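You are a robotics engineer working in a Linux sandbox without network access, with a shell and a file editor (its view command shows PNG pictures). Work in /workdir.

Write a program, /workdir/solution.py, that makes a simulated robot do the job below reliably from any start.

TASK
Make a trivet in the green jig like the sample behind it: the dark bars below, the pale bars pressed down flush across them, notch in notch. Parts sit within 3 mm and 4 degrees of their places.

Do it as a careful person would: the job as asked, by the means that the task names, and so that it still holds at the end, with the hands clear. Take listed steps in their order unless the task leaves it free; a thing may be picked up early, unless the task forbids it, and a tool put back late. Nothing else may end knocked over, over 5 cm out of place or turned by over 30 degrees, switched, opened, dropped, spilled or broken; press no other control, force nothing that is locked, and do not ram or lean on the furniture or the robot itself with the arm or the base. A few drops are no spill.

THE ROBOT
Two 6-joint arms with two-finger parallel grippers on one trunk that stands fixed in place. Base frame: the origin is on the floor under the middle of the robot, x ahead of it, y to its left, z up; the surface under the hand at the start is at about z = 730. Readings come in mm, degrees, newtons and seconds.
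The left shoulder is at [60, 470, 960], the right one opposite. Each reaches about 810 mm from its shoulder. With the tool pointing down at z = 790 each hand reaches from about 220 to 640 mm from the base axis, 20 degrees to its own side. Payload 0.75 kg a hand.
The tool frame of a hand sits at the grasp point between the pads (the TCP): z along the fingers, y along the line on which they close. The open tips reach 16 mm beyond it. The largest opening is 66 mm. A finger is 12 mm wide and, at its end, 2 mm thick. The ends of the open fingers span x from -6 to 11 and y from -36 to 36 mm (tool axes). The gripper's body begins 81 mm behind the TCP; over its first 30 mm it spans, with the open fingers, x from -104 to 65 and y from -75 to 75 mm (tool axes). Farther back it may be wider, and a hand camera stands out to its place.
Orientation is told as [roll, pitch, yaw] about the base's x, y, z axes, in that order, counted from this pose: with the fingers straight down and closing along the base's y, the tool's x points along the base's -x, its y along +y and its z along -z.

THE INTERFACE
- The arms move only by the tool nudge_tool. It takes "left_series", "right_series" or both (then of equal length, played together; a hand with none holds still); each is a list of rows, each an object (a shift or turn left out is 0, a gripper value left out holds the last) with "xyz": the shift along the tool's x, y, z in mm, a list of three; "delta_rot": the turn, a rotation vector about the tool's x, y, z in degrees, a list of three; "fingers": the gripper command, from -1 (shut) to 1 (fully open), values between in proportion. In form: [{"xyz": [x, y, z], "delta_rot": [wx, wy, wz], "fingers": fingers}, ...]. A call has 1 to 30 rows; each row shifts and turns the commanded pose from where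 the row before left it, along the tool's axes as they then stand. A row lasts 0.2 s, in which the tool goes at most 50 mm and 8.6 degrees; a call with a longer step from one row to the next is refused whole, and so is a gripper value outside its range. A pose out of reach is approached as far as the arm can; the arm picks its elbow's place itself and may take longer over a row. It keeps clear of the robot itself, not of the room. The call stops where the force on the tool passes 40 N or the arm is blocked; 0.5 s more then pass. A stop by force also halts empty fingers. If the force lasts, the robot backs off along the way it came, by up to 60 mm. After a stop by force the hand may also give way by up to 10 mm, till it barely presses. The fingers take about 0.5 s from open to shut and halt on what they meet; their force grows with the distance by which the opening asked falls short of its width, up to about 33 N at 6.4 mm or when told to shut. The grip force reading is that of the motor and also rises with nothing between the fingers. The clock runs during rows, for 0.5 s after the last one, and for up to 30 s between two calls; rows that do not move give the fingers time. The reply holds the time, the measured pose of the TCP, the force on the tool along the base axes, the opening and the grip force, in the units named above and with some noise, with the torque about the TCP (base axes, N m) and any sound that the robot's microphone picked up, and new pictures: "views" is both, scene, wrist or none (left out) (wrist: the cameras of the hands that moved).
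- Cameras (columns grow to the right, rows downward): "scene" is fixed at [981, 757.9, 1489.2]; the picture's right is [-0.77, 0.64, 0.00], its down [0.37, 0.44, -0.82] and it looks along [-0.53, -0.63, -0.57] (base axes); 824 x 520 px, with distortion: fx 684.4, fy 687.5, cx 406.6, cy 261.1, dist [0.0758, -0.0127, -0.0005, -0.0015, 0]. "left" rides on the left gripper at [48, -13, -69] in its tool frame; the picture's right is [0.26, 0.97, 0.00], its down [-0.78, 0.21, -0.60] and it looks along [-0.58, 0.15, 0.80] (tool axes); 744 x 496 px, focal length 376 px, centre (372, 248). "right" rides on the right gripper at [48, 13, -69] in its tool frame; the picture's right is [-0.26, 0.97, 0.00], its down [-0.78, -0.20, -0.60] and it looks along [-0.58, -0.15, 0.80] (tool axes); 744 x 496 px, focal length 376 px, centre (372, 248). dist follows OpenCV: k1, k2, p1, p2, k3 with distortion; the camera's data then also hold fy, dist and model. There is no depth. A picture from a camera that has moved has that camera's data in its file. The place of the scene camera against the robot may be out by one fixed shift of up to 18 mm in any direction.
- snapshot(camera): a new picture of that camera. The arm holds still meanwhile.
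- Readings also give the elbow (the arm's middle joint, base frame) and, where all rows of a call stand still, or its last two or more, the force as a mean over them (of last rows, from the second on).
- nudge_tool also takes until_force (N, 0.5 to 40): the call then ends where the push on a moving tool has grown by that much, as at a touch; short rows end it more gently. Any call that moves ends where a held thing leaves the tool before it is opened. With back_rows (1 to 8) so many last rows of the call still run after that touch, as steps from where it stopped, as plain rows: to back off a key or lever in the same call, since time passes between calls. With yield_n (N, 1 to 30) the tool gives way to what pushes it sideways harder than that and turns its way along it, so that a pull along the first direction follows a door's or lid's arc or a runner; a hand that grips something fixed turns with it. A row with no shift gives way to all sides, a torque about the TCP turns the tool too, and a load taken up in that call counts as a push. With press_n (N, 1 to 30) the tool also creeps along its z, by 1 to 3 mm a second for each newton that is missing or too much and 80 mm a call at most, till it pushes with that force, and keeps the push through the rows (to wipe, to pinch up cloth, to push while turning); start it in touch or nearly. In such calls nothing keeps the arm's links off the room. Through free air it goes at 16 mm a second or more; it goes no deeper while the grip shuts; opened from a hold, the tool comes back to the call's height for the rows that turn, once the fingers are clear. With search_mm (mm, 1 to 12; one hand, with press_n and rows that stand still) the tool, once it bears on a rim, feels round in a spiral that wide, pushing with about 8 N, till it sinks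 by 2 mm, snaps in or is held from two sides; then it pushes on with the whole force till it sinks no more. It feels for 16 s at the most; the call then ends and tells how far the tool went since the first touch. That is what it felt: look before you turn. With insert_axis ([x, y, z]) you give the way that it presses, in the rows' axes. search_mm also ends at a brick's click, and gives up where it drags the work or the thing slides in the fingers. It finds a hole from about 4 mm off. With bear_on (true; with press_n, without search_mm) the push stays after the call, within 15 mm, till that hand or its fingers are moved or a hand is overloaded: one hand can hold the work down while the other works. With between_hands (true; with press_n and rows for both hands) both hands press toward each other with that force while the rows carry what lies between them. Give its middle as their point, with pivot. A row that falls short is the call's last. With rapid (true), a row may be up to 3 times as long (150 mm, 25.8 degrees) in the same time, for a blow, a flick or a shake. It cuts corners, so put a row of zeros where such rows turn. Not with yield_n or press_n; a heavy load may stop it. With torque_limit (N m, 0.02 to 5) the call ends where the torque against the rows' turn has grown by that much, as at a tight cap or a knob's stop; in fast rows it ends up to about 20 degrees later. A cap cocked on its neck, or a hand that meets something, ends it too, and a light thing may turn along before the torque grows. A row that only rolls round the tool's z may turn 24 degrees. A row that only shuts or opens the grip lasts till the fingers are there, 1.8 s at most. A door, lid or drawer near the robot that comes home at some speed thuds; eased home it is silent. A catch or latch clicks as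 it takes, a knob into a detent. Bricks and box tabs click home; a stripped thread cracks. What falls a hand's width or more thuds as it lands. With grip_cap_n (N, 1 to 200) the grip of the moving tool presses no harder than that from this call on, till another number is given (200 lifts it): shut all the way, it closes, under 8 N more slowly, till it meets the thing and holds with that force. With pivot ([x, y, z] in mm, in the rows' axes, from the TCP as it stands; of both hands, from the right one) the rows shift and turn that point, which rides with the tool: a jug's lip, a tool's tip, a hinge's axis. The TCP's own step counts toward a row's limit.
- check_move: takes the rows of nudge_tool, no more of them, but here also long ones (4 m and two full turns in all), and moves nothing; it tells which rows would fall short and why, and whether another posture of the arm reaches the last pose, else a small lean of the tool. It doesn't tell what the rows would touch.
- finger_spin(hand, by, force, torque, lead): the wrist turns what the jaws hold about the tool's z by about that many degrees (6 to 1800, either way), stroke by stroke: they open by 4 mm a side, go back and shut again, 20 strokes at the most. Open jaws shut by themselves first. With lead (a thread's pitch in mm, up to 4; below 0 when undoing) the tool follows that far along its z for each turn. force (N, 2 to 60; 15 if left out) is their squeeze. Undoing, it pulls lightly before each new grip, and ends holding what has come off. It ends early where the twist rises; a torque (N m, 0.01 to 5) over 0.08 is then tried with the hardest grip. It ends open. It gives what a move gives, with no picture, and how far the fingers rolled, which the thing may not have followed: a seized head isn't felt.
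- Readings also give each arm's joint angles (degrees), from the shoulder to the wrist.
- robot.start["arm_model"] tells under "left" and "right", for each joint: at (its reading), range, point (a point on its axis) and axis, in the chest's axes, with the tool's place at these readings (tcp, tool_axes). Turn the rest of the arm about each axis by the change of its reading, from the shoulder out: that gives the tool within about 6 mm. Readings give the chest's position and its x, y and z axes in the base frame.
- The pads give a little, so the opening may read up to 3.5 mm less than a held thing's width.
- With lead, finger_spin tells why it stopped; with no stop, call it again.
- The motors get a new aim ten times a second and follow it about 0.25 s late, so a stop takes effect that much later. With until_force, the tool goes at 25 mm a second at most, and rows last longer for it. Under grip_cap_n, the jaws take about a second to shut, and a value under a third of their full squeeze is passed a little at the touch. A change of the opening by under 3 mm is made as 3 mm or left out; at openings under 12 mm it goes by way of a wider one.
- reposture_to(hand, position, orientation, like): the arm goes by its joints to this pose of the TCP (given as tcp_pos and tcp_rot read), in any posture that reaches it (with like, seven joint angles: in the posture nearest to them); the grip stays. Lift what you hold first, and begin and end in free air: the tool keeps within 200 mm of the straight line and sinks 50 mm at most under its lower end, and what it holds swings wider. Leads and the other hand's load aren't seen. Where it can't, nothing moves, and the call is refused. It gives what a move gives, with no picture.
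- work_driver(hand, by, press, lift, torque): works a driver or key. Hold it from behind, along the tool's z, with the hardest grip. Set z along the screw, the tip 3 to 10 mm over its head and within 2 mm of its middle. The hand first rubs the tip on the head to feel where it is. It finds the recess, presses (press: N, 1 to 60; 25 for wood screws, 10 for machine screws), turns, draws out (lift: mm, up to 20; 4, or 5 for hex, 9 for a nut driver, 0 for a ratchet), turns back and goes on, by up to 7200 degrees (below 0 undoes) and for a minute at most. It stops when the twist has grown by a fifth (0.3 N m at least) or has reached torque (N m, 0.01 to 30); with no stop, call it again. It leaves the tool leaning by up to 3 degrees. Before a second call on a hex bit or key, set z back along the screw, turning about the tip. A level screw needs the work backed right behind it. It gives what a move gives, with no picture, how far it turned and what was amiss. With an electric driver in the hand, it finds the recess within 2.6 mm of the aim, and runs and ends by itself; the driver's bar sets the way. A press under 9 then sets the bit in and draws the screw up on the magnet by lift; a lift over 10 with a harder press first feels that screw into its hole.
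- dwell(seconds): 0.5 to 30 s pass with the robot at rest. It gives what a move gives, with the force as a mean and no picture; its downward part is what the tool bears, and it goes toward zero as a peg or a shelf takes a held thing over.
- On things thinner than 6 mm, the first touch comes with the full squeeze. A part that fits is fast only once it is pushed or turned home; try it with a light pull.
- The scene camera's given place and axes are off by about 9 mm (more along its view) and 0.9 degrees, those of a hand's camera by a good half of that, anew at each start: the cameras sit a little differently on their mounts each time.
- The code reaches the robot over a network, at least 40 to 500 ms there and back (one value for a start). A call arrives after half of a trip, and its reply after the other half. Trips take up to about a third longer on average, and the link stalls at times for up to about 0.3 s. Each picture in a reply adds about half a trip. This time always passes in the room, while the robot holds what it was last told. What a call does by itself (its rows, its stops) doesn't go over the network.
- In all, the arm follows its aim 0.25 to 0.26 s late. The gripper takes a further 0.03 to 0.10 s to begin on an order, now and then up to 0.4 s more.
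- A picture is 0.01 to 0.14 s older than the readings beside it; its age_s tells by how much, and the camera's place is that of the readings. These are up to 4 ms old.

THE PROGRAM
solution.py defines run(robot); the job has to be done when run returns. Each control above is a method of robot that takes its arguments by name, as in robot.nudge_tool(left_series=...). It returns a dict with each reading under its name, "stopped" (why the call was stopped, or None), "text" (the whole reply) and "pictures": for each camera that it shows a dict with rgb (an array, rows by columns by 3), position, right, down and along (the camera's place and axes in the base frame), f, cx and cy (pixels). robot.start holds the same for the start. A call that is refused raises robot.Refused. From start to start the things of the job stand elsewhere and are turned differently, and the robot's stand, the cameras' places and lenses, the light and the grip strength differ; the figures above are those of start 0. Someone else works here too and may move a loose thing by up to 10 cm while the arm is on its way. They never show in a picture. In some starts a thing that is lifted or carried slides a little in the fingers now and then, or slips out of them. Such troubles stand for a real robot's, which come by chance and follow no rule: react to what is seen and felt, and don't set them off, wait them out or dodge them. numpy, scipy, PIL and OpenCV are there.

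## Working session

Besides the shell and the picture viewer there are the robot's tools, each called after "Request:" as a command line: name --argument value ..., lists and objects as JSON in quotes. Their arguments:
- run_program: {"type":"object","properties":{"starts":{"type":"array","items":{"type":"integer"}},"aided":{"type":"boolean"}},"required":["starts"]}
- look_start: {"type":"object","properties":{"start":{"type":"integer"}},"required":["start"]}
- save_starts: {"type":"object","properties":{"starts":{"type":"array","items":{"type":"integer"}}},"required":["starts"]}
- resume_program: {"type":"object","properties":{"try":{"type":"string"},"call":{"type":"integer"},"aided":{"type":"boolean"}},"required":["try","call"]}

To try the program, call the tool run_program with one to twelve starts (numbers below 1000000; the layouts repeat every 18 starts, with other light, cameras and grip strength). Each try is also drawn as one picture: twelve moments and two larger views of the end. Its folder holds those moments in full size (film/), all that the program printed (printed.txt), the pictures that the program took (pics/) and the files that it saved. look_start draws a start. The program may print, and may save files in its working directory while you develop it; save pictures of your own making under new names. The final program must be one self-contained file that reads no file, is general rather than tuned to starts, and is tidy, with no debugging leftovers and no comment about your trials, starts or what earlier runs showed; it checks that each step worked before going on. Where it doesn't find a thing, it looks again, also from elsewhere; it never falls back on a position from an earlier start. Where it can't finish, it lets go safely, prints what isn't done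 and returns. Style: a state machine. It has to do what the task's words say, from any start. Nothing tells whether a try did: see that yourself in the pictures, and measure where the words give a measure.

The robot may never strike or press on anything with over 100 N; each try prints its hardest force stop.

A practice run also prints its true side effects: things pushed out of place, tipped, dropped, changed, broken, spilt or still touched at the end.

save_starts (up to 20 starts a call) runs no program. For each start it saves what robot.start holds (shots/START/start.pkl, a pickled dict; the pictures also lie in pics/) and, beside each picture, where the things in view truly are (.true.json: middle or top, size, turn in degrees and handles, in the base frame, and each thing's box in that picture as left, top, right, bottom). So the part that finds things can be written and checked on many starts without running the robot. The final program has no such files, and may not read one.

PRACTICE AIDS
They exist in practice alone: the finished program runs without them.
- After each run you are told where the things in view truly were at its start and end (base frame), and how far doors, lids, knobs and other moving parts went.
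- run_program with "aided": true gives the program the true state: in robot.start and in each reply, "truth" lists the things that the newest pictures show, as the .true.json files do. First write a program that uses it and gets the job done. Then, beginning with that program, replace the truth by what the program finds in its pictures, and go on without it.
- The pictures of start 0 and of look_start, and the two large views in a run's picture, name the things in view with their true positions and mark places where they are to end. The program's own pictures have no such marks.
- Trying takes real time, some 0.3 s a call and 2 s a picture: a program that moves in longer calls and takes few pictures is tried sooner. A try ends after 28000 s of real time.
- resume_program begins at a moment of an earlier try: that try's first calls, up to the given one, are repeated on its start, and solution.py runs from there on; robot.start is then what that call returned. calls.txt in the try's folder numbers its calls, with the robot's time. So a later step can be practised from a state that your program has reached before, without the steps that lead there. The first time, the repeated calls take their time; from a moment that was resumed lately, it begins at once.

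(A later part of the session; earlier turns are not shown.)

```bash
cd /workdir; cat src/d_belief.py src/e_arm.py
```

```text
# ---------------------------------------------------------------- what is believed

class Belief:
    """One Gaussian over the errors of all uncertain quantities."""

    def __init__(self):
        self.quantities = []
        self.covariance = np.zeros((0, 0))

    def add(self, quantity, deviations):
        first = len(self.covariance)
        quantity.slot = slice(first, first + len(deviations))
        self.quantities.append(quantity)
        self.covariance = np.pad(self.covariance, (0, len(deviations)))
        self.loosen(quantity, deviations)
        return quantity

    def loosen(self, quantity, deviations, keep=1.0):
        """Keeps that share of the quantity's present error and adds fresh uncertainty."""
        self.covariance[quantity.slot] *= keep
        self.covariance[:, quantity.slot] *= keep
        self.covariance[quantity.slot, quantity.slot] += np.diag(np.square(deviations))

    def deviations(self, quantity):
        return np.sqrt(np.abs(np.diag(self.covariance)[quantity.slot]))

    def correct(self, change):
        for quantity in self.quantities:
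            quantity.correct(change[quantity.slot])

    def saved(self):
        return self.covariance.copy(), [quantity.value.copy() for quantity in self.quantities]

    def restore(self, saved):
        self.covariance = saved[0].copy()
        for quantity, value in zip(self.quantities, saved[1]):
            quantity.value = value.copy()


class Numbers:
    def __init__(self, count):
        self.value = np.zeros(count)

    def correct(self, change):
        self.value = self.value + change


class Body:
    """An uncertain pose, in the base frame or in the tool frame of the arm that carries it."""

    def __init__(self, value, solids=(), arm=None):
        self.value, self.solids, self.arm = value, solids, arm
        self.known = False

    def correct(self, change):
        self.value = nudged(self.value, change)

    @property
    def pose(self):
        return self.arm.tool @ self.value if self.arm else self.value

    def motion(self, point, size):
        """Its twist about `point` per error of the believed quantities."""
        result = self.arm.motion(point, size) if self.arm else np.zeros((6, size))
        axes = self.arm.tool[:3, :3] if self.arm else np.eye(3)
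        result[:, self.slot] += lever(point - self.pose[:3, 3]) @ np.kron(np.eye(2), axes)
        return result


class Bar(Body):
    def __init__(self, material, length):
        super().__init__(np.eye(4), (bar_solid(material, length),))
        self.material, self.length = material, length
        self.ends = np.array([[-length / 2, 0, 0], [length / 2, 0, 0]])
        self.lane = None
        self.failures = []
        self.name = "%s %d mm bar" % ("dark" if material == DARK else "pale", length)


# ---------------------------------------------------------------- arms

class Chain:
    """The kinematics of one arm, as its readings count."""

    JOINTS = [0, 1, 3, 4, 5, 6]

    def __init__(self, start, side):
        model, chest = start["arm_model"][side], np.array(start["chest position"]).round()
        self.home = np.array(model["at"])[self.JOINTS] * DEG
        self.limits = np.array(model["range"])[self.JOINTS] * DEG
        self.points = np.array(model["point"])[self.JOINTS] + chest
        axes = np.array(model["axis"])[self.JOINTS]
        self.axes = axes / np.linalg.norm(axes, axis=1)[:, None]
        self.tool = pose(Rotation.from_matrix(np.array(model["tool_axes"]).T).as_matrix(), model["tcp"] + chest)
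        self.shoulder = self.points[1]

    def solve(self, joints):
        """The tool's pose, the Jacobian at the TCP and a point on each joint's axis."""
        rotation, shift, axes, points = np.eye(3), np.zeros(3), [], []
        for axis, point, angle in zip(self.axes, self.points, joints - self.home):
            axes.append(rotation @ axis)
            points.append(rotation @ point + shift)
            rotation = rotation @ turn(axis * angle)
            shift = points[-1] - rotation @ point
        tool, axes, points = pose(rotation, shift) @ self.tool, np.array(axes), np.array(points)
        return tool, np.vstack([np.cross(axes, tool[:3, 3] - points).T, axes.T]), points

    def forward(self, joints):
        return self.solve(joints)[0]

    def guess(self, tool):
        """Joint angles near those of the elbow-up posture for this pose; None beyond the arm's length."""
        upper, fore = (np.linalg.norm(self.points[b] - self.points[a]) for a, b in ((1, 2), (2, 4)))

        def angles(wrist):
            x, y, z = wrist - self.shoulder
            span = np.linalg.norm([x, y, z])
            bend = np.arccos(np.clip((span ** 2 - upper ** 2 - fore ** 2) / (2 * upper * fore), -1, 1))
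            return np.array([np.arctan2(y, x) * self.axes[0, 2], np.arccos(z / span) - bend / 2, bend])

        wrist = tool[:3, 3] - np.linalg.norm(self.tool[:3, 3] - self.points[4]) * tool[:3, 2]
        if np.linalg.norm(wrist - self.shoulder) > upper + fore - 1:
            return None
        joints = np.r_[self.home[:3] + angles(wrist) - angles(self.points[4]), 0, np.pi / 2, 0]
        joints[4] = np.pi - joints[1] - joints[2]
        level = self.forward(joints)
        x, y, _ = level[:3, :3].T @ tool[:3, 0]
        joints[5] = np.arctan2(y, x) * np.sign(self.axes[5] @ self.tool[:3, 2])
        return joints

    def backward(self, tool, joints=None):
        """Joint angles for this pose, or None."""
        joints = self.guess(tool) if joints is None else joints
        for _ in range(0 if joints is None else 25):
            now, jacobian, _ = self.solve(joints)
            step = np.linalg.lstsq(jacobian, twist_between(now, tool), rcond=None)[0]
            largest = np.abs(step).max()
            joints = joints + step / max(1.0, largest / 0.3)
            if largest < 1e-5:
                joints[5] = (joints[5] + np.pi) % (2 * np.pi) - np.pi
                return joints
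        return None

    def slack(self, joints):
        """The least angle left to a joint's end, a stretched elbow or a straight wrist."""
        if joints is None:
            return -np.inf
        return min((joints - self.limits[:, 0]).min(), (self.limits[:, 1] - joints).min(),
                   (joints[2] - 20 * DEG) / 2, joints[4] - 12 * DEG)


class Stopped(Exception):
    """A move ended early."""


class Arm:
    """One arm: where its tool truly is, and moves that allow for its soft, sticking joints."""

    WOBBLE = spread(1.1, 0.2)
    FRICTION = np.array([0.13, 1.1, 0.25, 0.15, 0.15, 0.15]) * DEG
    WRIST = np.arange(6) >= 3
    STIFFNESS = np.array([43, 265, 227, 10, 37, 10]) * 1000.0

    def __init__(self, world, side):
        start, belief = world.robot.start, world.belief
        self.world, self.side = world, side
        self.chain = Chain(start, side)
        self.offsets = belief.add(Numbers(6), np.array([1, 1, 1, 3, 3, 3]) * DEG)
        self.sag = belief.add(Numbers(6), np.array([0, 0.5, 0.7, 0.7, 0.7, 0]) * DEG)
        self.wobble = belief.add(Numbers(6), self.WOBBLE)
        self.joints = self.chain.home
        self.read(start)
        mount = inverse(self.chain.forward(self.joints)) @ told_pose(start["pictures"][side])
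        self.camera = belief.add(Body(mount, arm=self), spread(4.5, 0.4))
        self.aim, self.view = self.joints.copy(), None
        self.droop = np.array([0, 0.7, 0, 0, 0.2, 0]) * DEG
        self.outward = 1 if side == "left" else -1

    def read(self, reply):
        before = self.joints
        told = pose(Rotation.from_euler("xyz", reply[self.side + "_tcp_rot"], degrees=True).as_matrix()
                    @ np.diag([-1.0, 1.0, -1.0]), reply[self.side + "_tcp_pos"])
        coarse = np.array(reply[self.side + "_joint angles"])[Chain.JOINTS] * DEG
        tool, jacobian, _ = self.chain.solve(coarse)
        noise = spread(0.12, 0.07)
        system = np.vstack([jacobian / noise[:, None], np.eye(6) / (0.035 * DEG)])
        step = np.linalg.lstsq(system, np.r_[twist_between(tool, told) / noise, np.zeros(6)], rcond=None)[0]
        self.joints = coarse + np.clip(step, -0.1 * DEG, 0.1 * DEG)
        self.opening = reply[self.side + "_grip_width"]
        self.force = np.array(reply[self.side + "_contact_force"])
        keep = 0.97 * np.exp(-np.linalg.norm(self.joints - before) / (30 * DEG))
        self.wobble.value = self.wobble.value * keep
        self.world.belief.loosen(self.wobble, self.WOBBLE * np.sqrt(1 - keep ** 2), keep)

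    # Where the tool is.

    def load(self, joints):
        """Each joint's lever to the hand's weight, as a share of half a metre."""
        tool, jacobian, _ = self.chain.solve(joints)
        return -(lever(-110 * tool[:3, 2]) @ jacobian)[2] / 500

    def bent(self, joints):
        return self.offsets.value + self.sag.value * self.load(joints)

    def tool_at(self, joints):
        tool = self.chain.forward(joints + self.bent(joints))
        return nudged(raised(tool, self.world.stand.value[0]), self.wobble.value)

    @property
    def tool(self):
        return self.tool_at(self.joints)

    def joints_for(self, tool):
        """The readings at which the tool truly has this pose, or None."""
        joints = self.chain.backward(raised(nudged(tool, -self.wobble.value), -self.world.stand.value[0]))
        return None if joints is None else joints - self.bent(joints - self.offsets.value)

    def motion(self, point, size):
        """The tool's twist about `point` per error of the believed quantities."""
        tool, jacobian, _ = self.chain.solve(self.joints + self.offsets.value)
        result = np.zeros((6, size))
        result[:, self.offsets.slot] = jacobian
        result[:, self.sag.slot] = jacobian * self.load(self.joints)
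        result[:, self.wobble.slot] = np.eye(6)
        result[2, self.world.stand.slot] = 1
        return lever(point - tool[:3, 3]) @ result

    def fingers(self, part):
        return [(FINGER_SOLIDS[sign][part], self.tool @ pose(place=(0, sign * self.opening / 2, 0)))
                for sign in (-1, 1)]

    def bulk(self):
        """Rough shapes of the palm and the links, which hide things from other cameras."""
        points = self.chain.solve(self.joints + self.offsets.value)[2]
        shapes = [(PALM_SOLID, self.tool)]
        for a, b in ((points[1], points[2]), (points[2], points[4])):
            rotation = Rotation.align_vectors([b - a], [[0, 0, 1]])[0].as_matrix()
            shapes.append((LINK_SOLID, pose(rotation, a)))
        return shapes

    # Moves.

    def send(self, path, opening=None, rest=1, look=False):
        """Commands the joint angles in `path`, a row each, and rests; with `look` it then takes a picture."""
        rows, last = [], self.chain.forward(self.aim)
        for joints in path:
            tool = self.chain.forward(joints)
            step = inverse(last) @ tool
            rows.append({"xyz": step[:3, 3].tolist(), "delta_rot": (turn_vector(step[:3, :3]) / DEG).tolist()})
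            last = tool
        rows += [{"xyz": [0, 0, 0]} for _ in range(rest)]
        if opening is not None:
            rows[0]["fingers"] = float(2 * opening / FULL_OPENING - 1)
        for first in range(0, len(rows), 30):
            options = {"views": "wrist"} if look and first + 30 >= len(rows) else {}
            reply = self.world.robot.nudge_tool(**{self.side + "_series": rows[first:first + 30]}, **options)
            self.world.read(reply)
            if reply["stopped"] or "out of reach" in reply["text"]:
                self.aim = self.joints.copy()
                raise Stopped(reply["stopped"] or "out of reach")
        if len(path):
            self.aim = path[-1]
        if look:
            self.view = View(self.side, reply["pictures"][self.side])

    def path_to(self, aim, pace):
        """Rows from the present aim to a new one that neither dip below the two nor cut into the chest."""
        aim = np.clip(aim, self.chain.limits[:, 0] + 0.3 * DEG, self.chain.limits[:, 1] - 0.3 * DEG)
        aim[2] = max(aim[2], 16 * DEG)
        points = np.vstack([carry(bar.value, bar.ends) for bar in self.world.bars if bar.arm is self]
                           + [HAND_CORNERS])
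        first, last = (carry(self.chain.forward(joints), points) for joints in (self.aim, aim))
        room = min(chest_room(first), chest_room(last), 25)
        rates = np.array([self.chain.solve(self.aim + share * (aim - self.aim))[1] @ (aim - self.aim)
                          for share in np.linspace(0, 1, 5)])
        count = int(max(np.linalg.norm(rates[:, :3], axis=1).max() / pace,
                        np.linalg.norm(rates[:, 3:], axis=1).max() / (7 * DEG), 0.01) + 0.999)
        path = []
        for share in np.arange(1, count + 1) / count:
            joints = self.aim + share * (aim - self.aim)
            tool, jacobian, _ = self.chain.solve(joints)
            passing = carry(tool, points)
            dip = max((1 - share) * first[:, 2].min() + share * last[:, 2].min() - passing[:, 2].min(), 0)
            inside = max(room - chest_room(passing + [0, 0, dip]), 0)
            joints[1] += (dip + inside) / jacobian[2, 1]
            path.append(joints)
        return path

    def drive(self, joints, still=False, pace=34, learn=True, **options):
        """One move to these readings. Joints marked `still` keep their present aim."""
        start = self.joints
        aim = np.where(still, self.aim, joints - self.droop + np.sign(joints - start) * self.FRICTION)
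        self.send(self.path_to(aim, pace), **options)
        if learn:
            slid = np.abs(self.joints - start) > 0.12 * DEG
            self.droop += np.where(still, 0, np.where(slid, 0.85, 0.5 * ~self.WRIST)) * (self.joints - joints)

    def reading_for(self, tool):
        joints = self.joints_for(tool)
        if joints is None:
            raise Stopped("out of reach")
        return joints

    def move(self, tool, **options):
        self.drive(self.reading_for(tool), **options)

    def reaching(self, joints, point, place, free):
        """Changes the `free` joints so that as many coordinates of the tool's `point` are those of `place`."""
        joints, count = joints.copy(), len(free)
        for _ in range(4):
            tool = self.tool_at(joints)
            jacobian = lever(tool[:3, :3] @ point) @ self.chain.solve(joints)[1]
            joints[free] += np.linalg.solve(jacobian[:count, free], (place - carry(tool, point))[:count])
        return joints

    def hover(self, goal, point, height, **options):
        """Brings `point` of the tool to `height` over where it is at `goal`, with the wrist set for the goal."""
        joints = self.reading_for(goal)
        still = self.WRIST & (np.abs(joints - self.joints) < 0.3 * DEG)
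        joints = np.where(still, self.joints, joints)
        self.drive(self.reaching(joints, point, carry(raised(goal, height), point), [0, 1, 2]), still, **options)

    def creep(self, point, place, **options):
        """A fine move of `point` by the big joints. The shoulder sticks, so it is spared small steps."""
        joints = self.reaching(self.joints, point, place, [0, 1, 2])
        if -DEG < joints[1] - self.joints[1] < 0.2 * DEG:
            joints = self.reaching(self.joints, point, place, [0, 2])
        self.drive(joints, np.abs(joints - self.joints) < 0.025 * DEG, pace=10, **options)

    def push(self, joints, point, force, shifts=()):
        """Aims so far beyond these readings that `point` bears down with this force; rubs about by `shifts`."""
        tool, jacobian, _ = self.chain.solve(joints + self.offsets.value)
        jacobian = lever(tool[:3, :3] @ point) @ jacobian
        bend = -force * jacobian[2] / self.STIFFNESS
        aim = joints - self.droop + bend + np.clip(bend, -self.FRICTION, self.FRICTION)
        rubbing = [aim + np.linalg.solve(jacobian, np.r_[shift, np.zeros(4)]) for shift in shifts]
        self.send(self.path_to(aim, 8) + rubbing)

    def grip(self, opening):
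        self.send([], opening=opening, rest=2)


def chest_room(points):
    """How far the nearest of these points is from the slab that carries the arms."""
    return np.maximum(points[:, 0] - CHEST_FRONT, points[:, 2] - CHEST_TOP).min()
```

```bash
cd /workdir; cat src/f_world.py src/g_search.py
```

```text
# ---------------------------------------------------------------- the world as seen

class World:
    """The arms, cameras, jig and bars, kept up to date by matching their outlines to pictures."""

    def __init__(self, robot):
        self.robot = robot
        self.belief = Belief()
        self.stand = self.belief.add(Numbers(1), [5.0])
        self.arms = {side: Arm(self, side) for side in SIDES}
        self.cameras = {side: arm.camera for side, arm in self.arms.items()}
        self.cameras["scene"] = self.belief.add(Body(told_pose(robot.start["pictures"]["scene"])), spread(16, 0.8))
        self.jig = self.belief.add(Body(np.eye(4), (plate_solid(), holders_solid())), np.zeros(6))
        self.sample = self.belief.add(Body(np.eye(4), (SAMPLE_SOLID,)), np.zeros(6))
        self.sample_strength = 0.0
        self.table_points = []
        self.bars = [self.belief.add(Bar(material, length), np.zeros(6))
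                     for material in (DARK, PALE) for length in LANE_LENGTHS]

    def read(self, reply):
        for arm in self.arms.values():
            arm.read(reply)

    def overview(self):
        return View("scene", self.robot.snapshot(camera="scene")["pictures"]["scene"])

    def put(self, body, frame, deviations, arm=None):
        """Forgets where a body was and takes it to be about at `frame`."""
        body.value, body.arm, body.known = frame, arm, True
        self.belief.loosen(body, deviations, keep=0.0)

    def things(self, camera):
        """Everything known as (solid, pose in the camera), and what carries each of them."""
        listed = [(solid, body.pose, body) for body in [self.jig, self.sample] + self.bars if body.known
                  for solid in body.solids]
        for side, arm in self.arms.items():
            listed += [(solid, frame, arm if side == camera else None) for solid, frame in arm.fingers(0)]
            listed += [(solid, frame, None) for solid, frame in arm.fingers(1) + arm.bulk() * (side != camera)]
        eye = inverse(self.cameras[camera].pose)
        return [(solid, eye @ frame) for solid, frame, _ in listed], [owner for _, _, owner in listed]

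    def outline(self, view, owners=None, materials=None, spacing=5.0):
        """The expected outline of these owners, each point's owner and its pixels per believed error."""
        things, carriers = self.things(view.camera)
        chosen = [number for number, carrier in enumerate(carriers)
                  if carrier is not None and (owners is None or carrier in owners)
                  and (materials is None or things[number][0].material in materials)]
        outline = Outline(view, things, chosen or [0], spacing)
        camera, size = self.cameras[view.camera], len(self.belief.covariance)
        frame = camera.pose
        own, local = camera.motion(frame[:3, 3], size), outline.sensitivity(frame)
        jacobian = np.zeros((len(local), size))
        for number in np.unique(outline.owner):
            rows = outline.owner == number
            jacobian[rows] = local[rows] @ (carriers[number].motion(frame[:3, 3], size) - own)
        return outline, np.array(carriers, object)[outline.owner], jacobian

    def absorb(self, views, owners=None, materials=None, widest=30):
        """Corrects the belief by these pictures, with an edge search that narrows from pass to pass."""
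        prior = self.belief.covariance
        unit = np.eye(len(prior))
        total, doubt, limit = np.zeros(len(prior)), prior, widest
        for _ in range(9):
            parts = []
            for view in views:
                outline, _, jacobian = self.outline(view, owners, materials)
                reach = np.clip(3 * np.sqrt(np.abs((jacobian @ doubt * jacobian).sum(1))), 3, max(limit, 3))
                parts.append((jacobian, reach, *outline.seek(reach)))
            jacobian, reach, offset, quality = (np.concatenate(part) for part in zip(*parts))
            if not quality.any():
                return
            change = np.zeros(len(prior))
            for tightness in 0.75 ** np.arange(6):
                scale = np.maximum(0.6, reach / 3 * tightness)
                weight = quality / (1 + ((offset - jacobian @ change) / scale) ** 2) / (2 * scale) ** 2
                information = jacobian.T @ (jacobian * weight[:, None])
                posterior = np.linalg.solve(unit + prior @ information, prior)
                change = posterior @ (jacobian.T @ (weight * (offset + jacobian @ total))) - total
            self.belief.correct(change)
            total += change
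            if reach.max() <= 3 and np.abs(jacobian @ change).max() < 0.7:
                break
            limit = 0.65 * reach.max()
        self.belief.covariance = (posterior + posterior.T) / 2

    def matches(self, view, body):
        """The points of a body's expected outline, in its own frame, and which of them meet an edge."""
        outline, owners, _ = self.outline(view, [body], spacing=2.5)
        offset, quality = outline.seek(3)
        points = carry(inverse(body.pose) @ self.cameras[view.camera].pose, outline.points)
        mine = owners == body
        return points[mine], ((quality > 0) & (np.abs(offset) < outline.tolerance))[mine]

    def agreement(self, view, body):
        met = self.matches(view, body)[1]
        return met.sum() / (len(met) + 5)

    def follow(self, view, bar, widths):
        """Takes in a picture of a bar that may have shifted, allowing it each of these widths of doubt in turn."""
        before, best = self.belief.saved(), (0.0, None)
        for deviations in widths:
            self.belief.loosen(bar, deviations)
            self.absorb([view])
            agreement = self.agreement(view, bar)
            if agreement > best[0] + 0.08:
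                best = agreement, self.belief.saved()
            self.belief.restore(before)
            if agreement > 0.85:
                break
        if best[0] > 0.4:
            self.belief.restore(best[1])
        return best[0] > 0.4


# ---------------------------------------------------------------- finding things

class Plan:
    """A picture laid onto the table, as cells seen from above."""

    CELL = 2.0
    XS, YS = np.arange(100, 940, CELL), np.arange(-620, 620, CELL)

    def __init__(self, world, view):
        self.view, self.eye = view, inverse(world.cameras[view.camera].pose)
        self.things = world.things(view.camera)[0]

    def spots(self, height, stride=1):
        cells = np.stack(np.broadcast_arrays(self.XS[::stride, None], self.YS[::stride], TABLE_Z + height), -1)
        points = carry(self.eye, cells)
        return points[..., :2] / np.maximum(points[..., 2:], 1.0)

    def share(self, material, height):
        spots = self.spots(height)
        return likeness(self.view.colours(spots))[..., material] * self.view.shows(spots)

    def open_to_view(self, height):
        """The cells in the picture that no known thing hides, the jig apart."""
        spots = self.spots(height, 2)
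        shown = self.view.shows(spots)
        shown[shown] = np.isin(cast_rays(spots[shown], self.things)[0], (TABLE, GREEN, WHITE))
        return cv2.erode(np.kron(shown, np.ones((2, 2))), np.ones((3, 3))).astype(np.float32)

    def place(self, row, column):
        return np.array([self.XS[0], self.YS[0]]) + self.CELL * np.array([row, column])

    def rectangles(self, maps, scorer, step):
        """Turns the maps through half a turn and lists (score, place, yaw, kind) at the scores' peaks."""
        rows, columns = np.nonzero(cv2.blur(maps[0], (5, 5)) > 0.4)
        found = []
        for yaw in np.arange(0, np.pi, step) if len(rows) else ():
            axes = turn([0, 0, yaw])[:2, :2]
            turned = np.c_[rows, columns] @ axes
            low, high = turned.min(0) - 20, turned.max(0) + 20
            back = np.c_[axes, axes @ low][::-1][:, [1, 0, 2]]
            size = tuple(int(n) for n in (high - low)[::-1])
            warped = [cv2.warpAffine(m, back, size, flags=cv2.INTER_LINEAR | cv2.WARP_INVERSE_MAP) for m in maps]
            for kind, score in scorer(*warped):
                for row, column in np.argwhere((score > 0.3) & (score == cv2.dilate(score, np.ones((7, 7))))):
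                    found.append((score[row, column], self.place(*axes @ (low + [row, column])), yaw, kind))
        return sorted(found, key=lambda item: -item[0])

    def mean_over(self, cells, length, width, along=0.0, across=0.0):
        size = [int(extent / self.CELL / 2) * 2 + 1 for extent in (width, length)]
        mean = cv2.blur(cells, size, borderType=cv2.BORDER_CONSTANT)
        return np.roll(mean, (-round(along / self.CELL), -round(across / self.CELL)), (0, 1))

    def plates(self):
        def scorer(green):
            inner = self.mean_over(green, *2 * PLATE_HALF)
            yield None, inner - 2 * np.maximum(1.6 * self.mean_over(green, *2.53 * PLATE_HALF) - inner, 0)

        return self.rectangles([self.share(GREEN, PLATE_HEIGHT - 3).astype(np.float32)], scorer, 3 * DEG)

    def bars(self, material, lengths, floor=0.0):
        """Strips of the material as long as a bar, with both ends in view and something else around."""
        seen = self.open_to_view(floor + 9)
        share = sum(self.share(material, floor + height) for height in (3, 9, 15)) / 3

        def scorer(wood, seen):
            for length in lengths:
                core = self.mean_over(wood, length - 6, 10)
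                tips = np.minimum(*(self.mean_over(wood, 14, 10, sign * (length / 2 - 9)) for sign in (-1, 1)))
                ends = np.maximum(*(self.mean_over(1 - seen + wood, 10, 10, sign * (length / 2 + 9))
                                    for sign in (-1, 1)))
                flanks = sum(self.mean_over(wood, length, 6, 0, sign * 15) for sign in (-1, 1)) / 2
                yield length, core + 0.3 * (tips - 1) - 0.3 * ends - 0.5 * flanks

        return self.rectangles([(share * seen).astype(np.float32), seen], scorer, 2.5 * DEG)

    def lattice(self):
        """The place where dark and pale wood are most mixed, and how strongly."""
        dark, pale = (self.share(material, BAR_HEIGHT - 3) for material in (DARK, PALE))
        dark, pale = (self.mean_over(a * (1 - b), 40, 40) for a, b in ((dark, pale), (pale, dark)))
        mixed = self.mean_over(self.mean_over(np.sqrt(np.abs(dark * pale)), 150, 150), 80, 80)
        return self.place(*np.unravel_index(mixed.argmax(), mixed.shape)), mixed.max()


def find_jig(world, view):
    """Fits the jig to the likeliest green rectangle, both ways round, and keeps the better fit."""
    belief, fits = world.belief, []
    before = belief.saved()
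    for _, place, yaw, _ in Plan(world, view).plates()[:1]:
        for angle in (yaw, yaw + np.pi / 2):
            frame = flat_pose(*place, TABLE_Z + PLATE_HEIGHT, (angle + np.pi / 2) % np.pi - np.pi / 2)
            world.put(world.jig, frame, spread([60, 60, 0], [0, 0, 4]))
            world.absorb([view], [world.jig], [GREEN], 30)
            world.absorb([view], [world.jig])
            fits.append((world.agreement(view, world.jig), belief.saved()))
            belief.restore(before)
    agreement, fitted = max(fits, key=lambda fit: fit[0], default=(0, before))
    world.jig.known = agreement > 0.55
    belief.restore(fitted if world.jig.known else before)
    return world.jig.known


def find_sample(world, view):
    """Places the sample trivet, whose bars are not to be taken for loose ones."""
    place, strength = Plan(world, view).lattice()
    if strength > max(0.15, world.sample_strength):
        world.sample_strength = strength
        world.put(world.sample, flat_pose(*place, TABLE_Z), np.zeros(6))


def wood_at_ends(world, view, bar):
    """How much of a bar's wood shows just inside and just beyond each of its ends; NaN where that is hidden."""
    things = world.things(view.camera)[0]
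    frame = inverse(world.cameras[view.camera].pose) @ bar.pose
    shares = np.full((2, 2), np.nan)
    for end, beyond in itertools.product((0, 1), (0, 1)):
        offsets = np.arange(4, 20, 2.5) if beyond else -np.arange(2, 12, 1.5)
        points = carry(frame, block((2 * end - 1) * (bar.length / 2 + offsets), (-3, 3), (-6, -2)))
        spots = points[:, :2] / np.maximum(points[:, 2:], 1.0)
        expected = cast_rays(spots, things)[0]
        seen = ~np.isin(expected, (bar.material, BLACK, HIDDEN)) if beyond else expected == bar.material
        spots = spots[seen & view.shows(spots)]
        if len(spots) > 5:
            shares[beyond, end] = likeness(view.colours(spots[None]))[..., bar.material].mean()
    return shares


def find_bars(world, view):
    """Looks in the picture for the bars whose place is not known."""
    for material in (DARK, PALE):
        missing = [bar for bar in world.bars if bar.material == material and not bar.known]
        tried = []
        strips = Plan(world, view).bars(material, {bar.length for bar in missing}) if missing else []
        for score, place, yaw, length in sorted(strips, key=lambda strip: -strip[0] - strip[3] / 1000):
            bar = next((bar for bar in missing if bar.length == length and not bar.known), None)
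            taken = any((np.abs(carry(inverse(other.pose), [*place, 0])[:2]) < [other.length / 2, 12]).all()
                        for other in missing if other.known)
            if bar is None or taken or len(tried) > 20 or any(
                    np.linalg.norm(place - other) < 9 and kind == length for other, kind in tried):
                continue
            tried.append((place, length))
            before = world.belief.saved()
            frame = flat_pose(*place, TABLE_Z + BAR_HEIGHT / 2, yaw) @ rolled(np.pi * (material == PALE))
            world.put(bar, frame, spread([4, 4, 0], [0, 0, 2]))
            bar.known = not (wood_at_ends(world, view, bar)[1] > 0.85).any()
            if bar.known:
                world.absorb([view], [bar])
                inside, beyond = wood_at_ends(world, view, bar)
                bar.known = world.agreement(view, bar) > 0.65 and (inside > 0.45).all() and (beyond < 0.4).all()
            if bar.known:
                world.table_points += list(carry(bar.pose, bar.ends)[:, :2])
            else:
                world.belief.restore(before)
```

```bash
cd /workdir; cat src/h_plans.py
```

```text
# ---------------------------------------------------------------- choosing poses

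Stance = namedtuple("Stance", "cost turn")
Transfer = namedtuple("Transfer", "cost arm bar grip pick place lane spot")

LIFT = 60.0
GRASP_OPENING = 27.0
TILTS = np.array([0, 14, -14, 24, -24, 32, -32, 39]) * DEG
PICK_ROLLS = [(roll * DEG, (roll / 10) ** 2) for roll in (0, 8, -8, 15, -15, 21, -21, 27, -27)]
PLACE_ROLLS = [(roll * DEG, abs(roll) / 2 + 3 * (roll != 0)) for roll in (0, 4, -4, 8, -8, 12, -12, 16, -16)]
LEVEL = [(0.0, 0.0)]
RELAY_COST = 4.0
FINGER_POINTS = np.array([corner + share * (upper - corner) for corner, upper in zip(FINGER[:4], FINGER[4:])
                          for share in (0, 0.08, 0.16, 0.3, 0.5)])


def hand_axes(yaw, tilt):
    """Fingers down and closing across `yaw`, then swung toward the camera's side by `tilt`."""
    return turn([0, 0, yaw]) @ turn([0, tilt, 0]) @ np.diag([-1.0, 1.0, -1.0])


def vantage(arm, target, heading, distance):
    """Readings at which the hand's camera has a clear, steep view of `target`, facing near `heading`."""
    ray = arm.camera.value[:3, :3] @ [0, -0.15, 1]
    options = []
    for yaw, tilt in itertools.product(np.arange(0, 360, 20) * DEG, (-10 * DEG, 5 * DEG, 20 * DEG)):
        axes = hand_axes(yaw, tilt)
        eye = target - distance * axes @ ray / np.linalg.norm(ray)
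        tool = pose(axes, eye - axes @ arm.camera.value[:3, 3])
        joints = arm.joints_for(tool)
        if arm.chain.slack(joints) > 6 * DEG and chest_room(carry(tool, HAND_CORNERS)) > 40:
            options.append((1 - np.cos(yaw - heading) + abs(tilt - 15 * DEG), joints))
    return min(options, key=lambda option: option[0], default=(0, None))[1]


def quarter_turn(frame):
    """The roll about a bar's length that brings its uppermost face to +z."""
    return rolled(np.round(np.arctan2(-frame[2, 1], frame[2, 2]) / (np.pi / 2)) * np.pi / 2)


def face_frame(frame):
    return frame @ quarter_turn(frame)


def seat(world, material, lane):
    """The face frame of a bar in its place in the jig."""
    shift = (lane - 2) * PITCH
    if material == DARK:
        return world.jig.pose @ flat_pose(0, shift, BAR_HEIGHT / 2)
    return world.jig.pose @ flat_pose(shift, 0, BAR_HEIGHT / 2, np.pi / 2)


def grips(bar):
    """(cost, tool in the bar's face frame) for each way to hold it between two notches, cheapest first."""
    depth = 11.0 if bar.material == DARK else 8.0
    outer = min(1.5 * PITCH, bar.length / 2 - 8)
    options = []
    for tilt, (offset, cost) in itertools.product(TILTS, ((-PITCH / 2, 0), (PITCH / 2, 0.3), (-outer, 1.5),
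                                                          (outer, 1.8))):
        axes = hand_axes(0, tilt)
        corners = FINGER @ axes.T
        corners[:, 2] -= corners[:, 2].min() + depth
        tips, roots = corners[:4], corners[4:]
        at_top = tips + (roots - tips) * np.clip(tips[:, 2:] / (tips[:, 2:] - roots[:, 2:]), 0, 1)
        extent = np.r_[tips[:, 0], at_top[:, 0]]
        place = corners[0] - axes @ FINGER[0] + [offset - (extent.min() + extent.max()) / 2, 0, BAR_HEIGHT / 2]
        options.append((cost + (tilt / ((22 if tilt > 0 else 17) * DEG)) ** 2, pose(axes, place)))
    return sorted(options, key=lambda option: option[0])


def boxes(world, skip=None):
    """(pose, half sizes) of the things on the table."""
    listed = [(raised(world.jig.pose, -PLATE_HEIGHT / 2), np.r_[PLATE_HALF, PLATE_HEIGHT / 2])]
    listed += [(bar.pose, np.array([bar.length, BAR_WIDTH, BAR_HEIGHT]) / 2)
               for bar in world.bars if bar.known and bar.arm is None and bar is not skip]
    if world.sample.known:
        listed += [(world.sample.pose @ flat_pose(0, 0, 0, yaw), np.array([125, 85, BAR_HEIGHT]))
                   for yaw in (0, np.pi / 2)]
    return listed


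def distances(points, things):
    """Distance from each point to the nearest box."""
    return np.min([np.linalg.norm(np.maximum(np.abs(carry(inverse(frame), points)) - half, 0), axis=-1)
                   for frame, half in things], axis=0)


def finger_room(tool, opening, things):
    points = np.vstack([(FINGER_POINTS + [0, opening / 2, 0]) * [1, sign, 1] for sign in (-1, 1)])
    return distances(carry(tool, points), things).min()


def strain(arm, tool, things):
    """A price for how near the arm comes to its limits at this pose and above it; infinite beyond them."""
    joints = arm.joints_for(tool)
    slack = arm.chain.slack(joints)
    if slack < DEG:
        return np.inf
    slack = min(slack, arm.chain.slack(arm.joints_for(raised(tool, LIFT))))
    hand = carry(tool, HAND_CORNERS)
    room = min(chest_room(hand), chest_room(carry(arm.chain.forward(joints), HAND_CORNERS)))
    if slack < DEG or room < 6 or hand[:-1, 2].min() < TABLE_Z + 14 or distances(hand[:-1], things).min() < 8:
        return np.inf
    return max(5 - slack / DEG, 0) * 0.7 + max(14 - room, 0) * 0.3 + 0.05 * abs(joints[5])


def stance(arm, frame, grip, rolls, things, opening=None, limit=np.inf):
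    """The cheapest turn of a face frame at which the arm can take this grip on it, or None."""
    best = None
    for (roll, cost), flip in itertools.product(rolls, (0, np.pi)):
        if cost >= limit:
            break
        turned = flat_pose(0, 0, 0, flip) @ rolled(roll)
        cost += strain(arm, frame @ turned @ grip, things)
        if opening and cost < limit:
            cost += 3 * max(4 - finger_room(frame @ turned @ grip, opening, things), 0)
        if cost < limit:
            best, limit = Stance(cost, turned), cost
    return best


def transfer(world, arm, bar, source, target, lane, limit=np.inf):
    """The cheapest way for one arm to take a bar from one face frame to another, or None."""
    things, best = boxes(world, bar), None
    for cost, grip in grips(bar):
        cost += 2 * sum(side == arm.side and np.allclose(grip, failed) for side, failed in bar.failures)
        place = stance(arm, target, grip, LEVEL if lane is None else PLACE_ROLLS, things, limit=limit - cost)
        pick = place and stance(arm, source, grip, PICK_ROLLS, things, GRASP_OPENING, limit - cost - place.cost)
        if pick:
            limit = cost + place.cost + pick.cost
            best = Transfer(limit, arm, bar, grip, pick.turn, place.turn, lane, target)
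    return best


def free_spots(world, bar, arms):
    """Face frames on bare table for this bar, those that these arms reach best first."""
    corners = carry(world.jig.pose, block(*np.outer(PLATE_HALF, [-1, 1]), [0]))[:, :2]
    hull = ConvexHull(np.vstack([corners, world.table_points])).equations
    places = np.stack(np.meshgrid(np.arange(240, 620, 12), np.arange(-336, 337, 12)), -1).reshape(-1, 1, 2)
    shoulders = np.array([arm.chain.shoulder[:2] for arm in arms])
    stretch = np.linalg.norm(places - shoulders, axis=2).max(1)
    things, spots = boxes(world, bar), []
    for yaw in np.arange(0, np.pi, 15 * DEG):
        line = places + np.outer(np.linspace(-0.5, 0.5, 21) * bar.length, [np.cos(yaw), np.sin(yaw)])
        inside = -(line @ hull[:, :2].T + hull[:, 2]).max((1, 2))
        room = distances(np.concatenate([line, np.full((*line.shape[:2], 1), TABLE_Z + 9)], -1), things).min(1)
        cost = np.maximum(stretch, 540) + 4 * np.maximum(42 - room, 0) + 2 * np.maximum(290 - places[:, 0, 0], 0)
        spots += [(cost[i] + 2 * max(10 - inside[i], 0), places[i, 0], yaw)
                  for i in np.flatnonzero((inside > -10) & (room > 27))]
    chosen = []
    for _, place, yaw in sorted(spots, key=lambda spot: spot[0]):
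        if all(np.linalg.norm(place - other) > 30 or abs(np.sin(yaw - angle)) > 0.4 for other, angle in chosen):
            chosen.append((place, yaw))
            yield flat_pose(*place, TABLE_Z + BAR_HEIGHT / 2, yaw)


def relay(world, bar, lane, limit):
    """The cheapest way to lay a bar where the other arm can take it on to its lane, or None."""
    best, source, target = None, face_frame(bar.pose), seat(world, bar.material, lane)
    for spot in itertools.islice(free_spots(world, bar, world.arms.values()), 14):
        for giver, taker in itertools.permutations(world.arms.values()):
            first = transfer(world, giver, bar, source, spot, None, limit - RELAY_COST)
            second = first and transfer(world, taker, bar, spot, target, lane, limit - RELAY_COST - first.cost)
            if second:
                limit = RELAY_COST + first.cost + second.cost
                best = first._replace(cost=limit)
    return best


def next_transfer(world, material):
    """The cheapest move that brings a loose bar of this material to, or toward, a free lane."""
    bars = [bar for bar in world.bars if bar.material == material]
    pairs = [(bar, lane) for bar in bars if bar.known and bar.lane is None for lane in range(5)
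             if LANE_LENGTHS[lane] == bar.length and all(other.lane != lane for other in bars)]
    best = None
    for (bar, lane), arm in itertools.product(pairs, world.arms.values()):
        best = transfer(world, arm, bar, face_frame(bar.pose), seat(world, material, lane), lane,
                        best.cost if best else np.inf) or best
    for bar, lane in pairs:
        if best is None or best.cost > RELAY_COST + 1:
            best = relay(world, bar, lane, best.cost if best else np.inf) or best
    return best


def pressing_pose(world, place, first):
    """(arm, tool, point of its shut fingertips) for pressing on a place with the least lean, or None."""
    things, options = boxes(world), []
    tips = np.vstack([FINGER[:4], FINGER[:4] * [1, -1, 1]])
    for arm, lean in itertools.product(world.arms.values(), np.array([0, 10, 18, 25, 31, 37, 43]) * DEG):
        outward = np.arctan2(*(place - arm.chain.shoulder)[1::-1])
        for yaw, price in ((np.arctan2(*-arm.tool[1::-1, 0]), 0.0), (outward, 0.5)):
            axes = hand_axes(outward, -lean) @ turn([0, 0, outward - yaw])
            heights = tips @ axes[2]
            point = tips[heights < heights.min() + 0.5].mean(0)
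            tool = pose(axes, place - axes @ point)
            cost = price + (lean / (20 * DEG)) ** 2 + 2.5 * (arm is not first) + strain(arm, tool, things)
            options.append((cost, (arm, tool, point)))
    cost, best = min(options, key=lambda option: option[0])
    return best if np.isfinite(cost) else None
```

```bash
cd /workdir; cat src/i_job.py
```

```text
# ---------------------------------------------------------------- the job

State = enum.Enum("State", "SURVEY SEARCH CHOOSE APPROACH GRASP CARRY LOWER RELEASE INSPECT PRESS "
                           "VERIFY RECOVER FINISH DONE")


class Job:
    """The state machine: each state is the method of that name, which returns the next state."""

    # Views of the table: place from the jig's middle (ahead, outward), the hand's heading and its distance.
    SIGHTS = ((0, 0, -40, 380), (60, 230, 0, 340), (0, 60, 180, 280), (-150, 200, 180, 330),
              (-170, 220, -90, 330), (-170, 90, -90, 330), (50, 220, -90, 350), (50, 300, 180, 350),
              (-60, 330, -45, 360), (140, 180, -30, 330), (-170, -40, -135, 350))
    # Doubts about a bar's pose: none, nudged on the table, steady or slid in the fingers, in its lane.
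    UNMOVED = np.zeros(6)
    NUDGED = spread([3, 3, 0], [0, 0, 2])
    STEADY = spread([0.1, 0, 0.1], [0.1, 0.1, 0])
    SLID = spread([4, 0.1, 3], [0.5, 5, 0.3])
    SEATED = spread([0.5, 0.5, 3], [1, 1, 0.5])

    def __init__(self, robot):
        self.world = World(robot)
        self.plan = self.arm = self.bar = self.gripped_face = None
        self.setbacks = self.attempts = self.reviews = 0
        self.faults = []

    def run(self):
        state = State.SURVEY
        while state is not State.DONE:
            try:
                state = getattr(self, state.name.lower())()
            except Stopped as reason:
                print("Setback in %s: %s" % (state.name, reason))
                self.setbacks += 1
                state = State.RECOVER if self.setbacks < 8 else State.FINISH if self.setbacks < 12 else State.DONE

    # Helpers.

    def take_up(self, arm):
        """Makes this the working arm and parks any other out of its way."""
        for other in self.world.arms.values():
            tool = pose(hand_axes(-0.3 * other.outward, 0), (290, 440 * other.outward, 960))
            if other is not arm and np.linalg.norm(other.tool[:3, 3] - tool[:3, 3]) > 40:
                self.lift(other)
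                other.move(tool, opening=FULL_OPENING)
        self.arm = arm

    @staticmethod
    def lift(arm, height=LIFT, **options):
        """Raises the hand straight up until its fingertips are this far above the finished trivet."""
        tip = carry(arm.tool, FINGERTIP)
        top = TABLE_Z + PLATE_HEIGHT + BAR_HEIGHT + height
        if tip[2] < top - 8 or options:
            joints = arm.joints_for(raised(arm.tool, top - tip[2]))
            if joints is None:
                joints = arm.reaching(arm.joints, FINGERTIP, np.r_[tip[:2], top], [0, 1, 2])
            arm.drive(joints, pace=20, learn=False, **options)

    def look_at(self, arm, place, heading, distance):
        """A picture of a place, with the hand facing `heading` degrees outward; None if out of reach."""
        joints = vantage(arm, place, heading * arm.outward * DEG, distance)
        if joints is None:
            return None
        self.take_up(arm)
        self.lift(arm)
        arm.drive(joints, opening=FULL_OPENING, look=True)
        return arm.view

    def sight(self, arm, ahead, outward, heading, distance):
        return self.look_at(arm, carry(self.world.jig.pose, [ahead, outward * arm.outward, 0]), heading, distance)

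    def missing(self):
        return [bar for bar in self.world.bars if not bar.known]

    def pick_goal(self):
        return face_frame(self.bar.pose) @ self.plan.pick @ self.plan.grip

    def target(self):
        return self.plan.spot if self.plan.lane is None else seat(self.world, self.bar.material, self.plan.lane)

    def place_goal(self):
        return self.target() @ self.plan.place @ inverse(self.bar.value @ self.gripped_face)

    def miss(self, goal, point):
        return carry(self.arm.tool, point) - carry(goal, point)

    def descend(self, goal, point, heights, tolerance, **options):
        """Steps down to these heights over the goal and lines up at the last of them."""
        for height in heights:
            self.arm.creep(point, carry(raised(goal, height), point), **options)
        for _ in range(4):
            miss = self.miss(goal, point)
            if np.linalg.norm(miss[:2]) < tolerance and miss[2] < heights[-1] + 2:
                return
            self.arm.creep(point, carry(raised(goal, min(heights[-1], miss[2])), point))

    def watch_load(self):
        if self.arm.opening < 9:
            raise Stopped("the bar has slipped out")
        if not self.world.follow(self.arm.view, self.bar, (self.STEADY, self.SLID, 3 * self.SLID)):
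            raise Stopped("the bar is not seen in the fingers")

    def misfit(self, bar):
        """How far the worse end of a bar lies beside its place in the jig, and how far above it."""
        ends = carry(inverse(seat(self.world, bar.material, bar.lane)) @ bar.pose, bar.ends)
        ends = ends[np.argsort(ends[:, 0])] - bar.ends
        return np.abs(ends[:, :2]).max(), ends[:, 2].max()

    # States.

    def survey(self):
        """Finds the jig, the sample and the bars, and learns each arm's errors on the way."""
        world = self.world
        self.take_up(None)
        view = world.overview()
        find_jig(world, view)
        find_sample(world, view)
        for side in SIDES[::-1]:
            arm = world.arms[side]
            for number, view in enumerate(filter(None, (self.sight(arm, *sight) for sight in self.SIGHTS[:4]))):
                if number == 0:
                    world.absorb([view], [arm], None, 50)
                    world.absorb([view], [world.jig], [GREEN], 100)
                world.absorb([view], None, None, 40)
                find_sample(world, view)
                find_bars(world, view)
                world.absorb([view])
        return State.CHOOSE

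    def search_views(self):
        """Pictures of where the missing bars last were, then of the whole table, then of each part of it."""
        world = self.world
        for bar in world.bars:
            for heading in (-90, 0, 180, -135, -45) if bar.pose[2, 3] > TABLE_Z else ():
                if not bar.known:
                    place = np.r_[bar.pose[:2, 3], TABLE_Z]
                    yield self.look_at(world.arms[SIDES[int(place[1] < 0)]], place, heading, 330)
        self.take_up(None)
        yield world.overview()
        for side in SIDES[::1 if self.missing()[0].material == DARK else -1]:
            for sight in self.SIGHTS[4:] + self.SIGHTS[:4]:
                yield self.sight(world.arms[side], *sight)

    def search(self):
        for view in filter(None, self.search_views()):
            self.world.absorb([view])
            find_bars(self.world, view)
            if not self.missing():
                return State.CHOOSE
        return State.FINISH

    def choose(self):
        """Picks the next bar to move; the dark ones all go in before the first pale one."""
        loose = [bar for bar in self.world.bars if bar.lane is None]
        if not loose:
            return State.VERIFY
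        if self.missing():
            return State.SEARCH
        self.plan = next_transfer(self.world, loose[0].material)
        if self.plan is None:
            return State.FINISH
        self.bar, self.attempts = self.plan.bar, 0
        return State.APPROACH

    def approach(self):
        """Comes over the bar and makes sure that it still lies there."""
        world, arm, bar = self.world, self.plan.arm, self.bar
        self.take_up(arm)
        self.lift(arm)
        arm.move(raised(self.pick_goal(), 85), opening=50, look=True)
        bar.known = world.follow(arm.view, bar, (self.NUDGED, 3 * self.NUDGED))
        if bar.known:
            arm.hover(self.pick_goal(), FINGERTIP, 32, look=True)
            bar.known = world.follow(arm.view, bar, (self.UNMOVED, self.NUDGED))
        return State.GRASP if bar.known else State.CHOOSE

    def grasp(self):
        world, arm, bar, goal = self.world, self.arm, self.bar, self.pick_goal()
        self.descend(goal, FINGERTIP, [17], 2.5, opening=GRASP_OPENING)
        self.descend(goal, FINGERTIP, [6, 0], 1.4)
        if self.miss(goal, FINGERTIP)[2] > 3.5:
            raise Stopped("the fingers did not get down beside the bar")
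        arm.grip(0)
        if not 10 < arm.opening < 21:
            raise Stopped("the fingers did not close on the bar")
        self.gripped_face = quarter_turn(bar.pose) @ flat_pose(0, 0, 0, np.pi * (self.plan.pick[0, 0] < 0))
        face = inverse(arm.tool) @ bar.pose @ self.gripped_face
        squared = pose(turn([0, np.arctan2(-face[2, 0], face[0, 0]), 0]), face[:3, 3] * [1, 0, 1])
        roll = abs(self.plan.pick[2, 1]) / DEG
        world.put(bar, squared @ inverse(self.gripped_face),
                  spread([0.7, 0.4, 1 + roll / 10], [1.5 + roll / 4, 1 + roll / 10, 0.7]), arm)
        arm.move(raised(arm.tool, LIFT), pace=20, look=True)
        return State.CARRY

    def fit_to_place(self):
        """Whether the bar, as it now sits in the fingers, can go to its place."""
        things, goal = boxes(self.world), self.place_goal()
        return (self.arm.chain.slack(self.arm.joints_for(goal)) > -DEG
                and finger_room(raised(goal, 3), BAR_WIDTH + 4, things) > 0
                and carry(goal, FINGERTIP)[2] > self.target()[2, 3] - BAR_HEIGHT / 2 - 1)

    def choose_rest(self):
        """Changes the plan to laying the bar on the table, from where it can be gripped anew."""
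        arm, bar, things = self.arm, self.bar, boxes(self.world)
        grip = inverse(bar.value @ self.gripped_face)
        for spot in itertools.islice(free_spots(self.world, bar, [arm]), 200):
            place = stance(arm, spot, grip, LEVEL, things, limit=2)
            if place:
                self.plan = self.plan._replace(place=place.turn, lane=None, spot=spot)
                return
        raise Stopped("there is no room to lay the bar down")

    def carry(self):
        self.watch_load()
        if self.attempts > 2 or not self.fit_to_place():
            self.choose_rest()
        self.arm.move(raised(self.place_goal(), LIFT), look=True)
        self.watch_load()
        return State.LOWER if self.fit_to_place() else State.CARRY

    def lower(self):
        """Lines the bar up by eye just above its place, lowers it and pushes it in."""
        arm, bar, in_jig = self.arm, self.bar, self.plan.lane is not None
        rim = 0 if not in_jig else HOLDER_HEIGHT if bar.material == DARK else BAR_HEIGHT
        for height in (28, 15) if in_jig else (18,):
            arm.hover(raised(self.place_goal(), rim / 2), bar.value[:3, 3], rim / 2 + height, look=True)
            self.watch_load()
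        goal, middle = self.place_goal(), bar.value[:3, 3]
        self.descend(goal, middle, [rim + 9, rim + 3.5] if in_jig else [6], 1.0 if in_jig else 3)
        for height in np.arange(rim - 4, 3, -7):
            arm.creep(middle, carry(raised(goal, height), middle), learn=False)
        joints = arm.reading_for(goal)
        arm.push(joints, middle, 5 if in_jig else 1.5)
        if in_jig and self.miss(goal, middle)[2] > 6.5:
            angles = np.arange(1, 17) * np.pi / 4
            arm.push(joints, middle, 4, 5 * np.sin(angles / 4)[:, None] * np.c_[np.cos(angles), np.sin(angles)])
        if in_jig and self.miss(goal, middle)[2] > 2:
            arm.push(joints, middle, 10)
        if self.miss(goal, middle)[2] > (7.3 if in_jig else 5):
            raise Stopped("the bar did not go down")
        return State.RELEASE

    def release(self):
        world, arm, bar = self.world, self.arm, self.bar
        arm.push(arm.joints, FINGERTIP, 0)
        arm.grip(GRASP_OPENING + arm.opening - BAR_WIDTH)
        if arm.opening < 20:
            arm.grip(GRASP_OPENING + 4)
        face = bar.pose @ self.gripped_face
        if self.plan.lane is None:
            frame, doubt = flat_pose(*face[:2, 3], self.target()[2, 3], np.arctan2(*face[1::-1, 0])), self.NUDGED
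        else:
            frame, doubt = self.target() @ flat_pose(0, 0, 0, np.pi * (self.plan.place[0, 0] < 0)), self.SEATED
        world.put(bar, frame @ inverse(self.gripped_face), doubt)
        bar.lane = self.plan.lane
        self.lift(arm, 15)
        self.lift(arm, 65, opening=FULL_OPENING, look=True)
        return State.INSPECT

    def inspect(self):
        """Sees whether the bar lies as it should now that the fingers are off it."""
        bar = self.bar
        bar.known = self.world.follow(self.arm.view, bar, (self.UNMOVED, spread(3, 2)))
        if bar.lane is None:
            return State.CHOOSE
        beside, above = self.misfit(bar)
        if not bar.known or beside > 2.8:
            bar.lane, bar.known = None, False
            return State.CHOOSE
        return State.PRESS if bar.material == PALE or above > 2 else State.CHOOSE

    def press(self):
        """Presses the bar flush with the shut fingertips, over its outer crossings."""
        world, bar = self.world, self.bar
        reach = notch_places(bar.length)[-1] if bar.material == PALE else min(1.5 * PITCH, bar.length / 2 - 8)
        for force in (17, 24):
            heights = []
            for along in (reach, -reach):
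                place = carry(seat(world, bar.material, bar.lane), [along, 0, BAR_HEIGHT / 2])
                chosen = pressing_pose(world, place, self.arm)
                if chosen is None:
                    continue
                heights.append(self.press_on(*chosen, force))
            if max(heights, default=0) < 1.5:
                break
        self.lift(self.arm)
        return State.CHOOSE

    def press_on(self, arm, goal, point, force):
        """Presses with `point` at the goal and tells how far above it the fingertips stayed."""
        if arm is not self.arm or arm.opening > 5 or np.linalg.norm(turn_vector(goal[:3, :3].T @ arm.tool[:3, :3])) > 0.3:
            self.take_up(arm)
            self.lift(arm)
            arm.move(raised(goal, 45), opening=0, look=True)
            self.world.absorb([arm.view])
        arm.hover(goal, point, 20)
        self.descend(goal, point, [9], 2)
        arm.push(arm.reading_for(goal), point, force)
        height = self.miss(goal, point)[2]
        arm.move(raised(goal, 22), learn=False)
        return height

    def verify(self):
        """Looks the finished trivet over from both sides and presses down whatever stands proud."""
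        world = self.world
        seen = dict.fromkeys(world.bars, 0.0)
        for bar in world.bars:
            world.belief.loosen(bar, self.SEATED / 2)
        for side in sorted(SIDES, key=lambda side: world.arms[side] is not self.arm):
            for view in filter(None, (self.sight(world.arms[side], 0, 0, heading, 260) for heading in (-135, -45))):
                world.absorb([view])
                seen = {bar: max(share, world.agreement(view, bar)) for bar, share in seen.items()}
        self.seen = seen
        self.faults = [bar for bar in world.bars if seen[bar] < 0.4 or max(self.misfit(bar)) > 2]
        self.reviews += 1
        proud = [bar for bar in self.faults if bar.material == PALE and seen[bar] >= 0.4]
        if proud and self.reviews < 4:
            self.bar = proud[0]
            return State.PRESS
        return State.FINISH

    def recover(self):
        """Gets the hand clear after a setback and goes on from what it now holds."""
        arm, bar = self.arm, self.bar
        if arm is None or bar is None:
            return State.SURVEY
        if bar.arm is arm and arm.opening > 9:
            if self.plan.lane is not None and np.linalg.norm(self.miss(self.place_goal(), bar.value[:3, 3])) < 7.3:
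                return State.RELEASE
            self.attempts += 1
            self.lift(arm, 45, look=True)
            return State.CARRY
        if bar.lane is None:
            bar.failures.append((arm.side, self.plan.grip))
            bar.value, bar.arm, bar.known = bar.pose, None, False
        arm.grip(max(arm.opening + 8, GRASP_OPENING))
        self.lift(arm)
        return State.PRESS if bar.lane is not None and bar.material == PALE else State.CHOOSE

    def finish(self):
        self.take_up(None)
        for bar in self.world.bars:
            if bar.lane is None or bar in self.faults:
                print("Not done: the %s is not in its place." % bar.name)
        return State.DONE


def run(robot):
    Job(robot).run()
```

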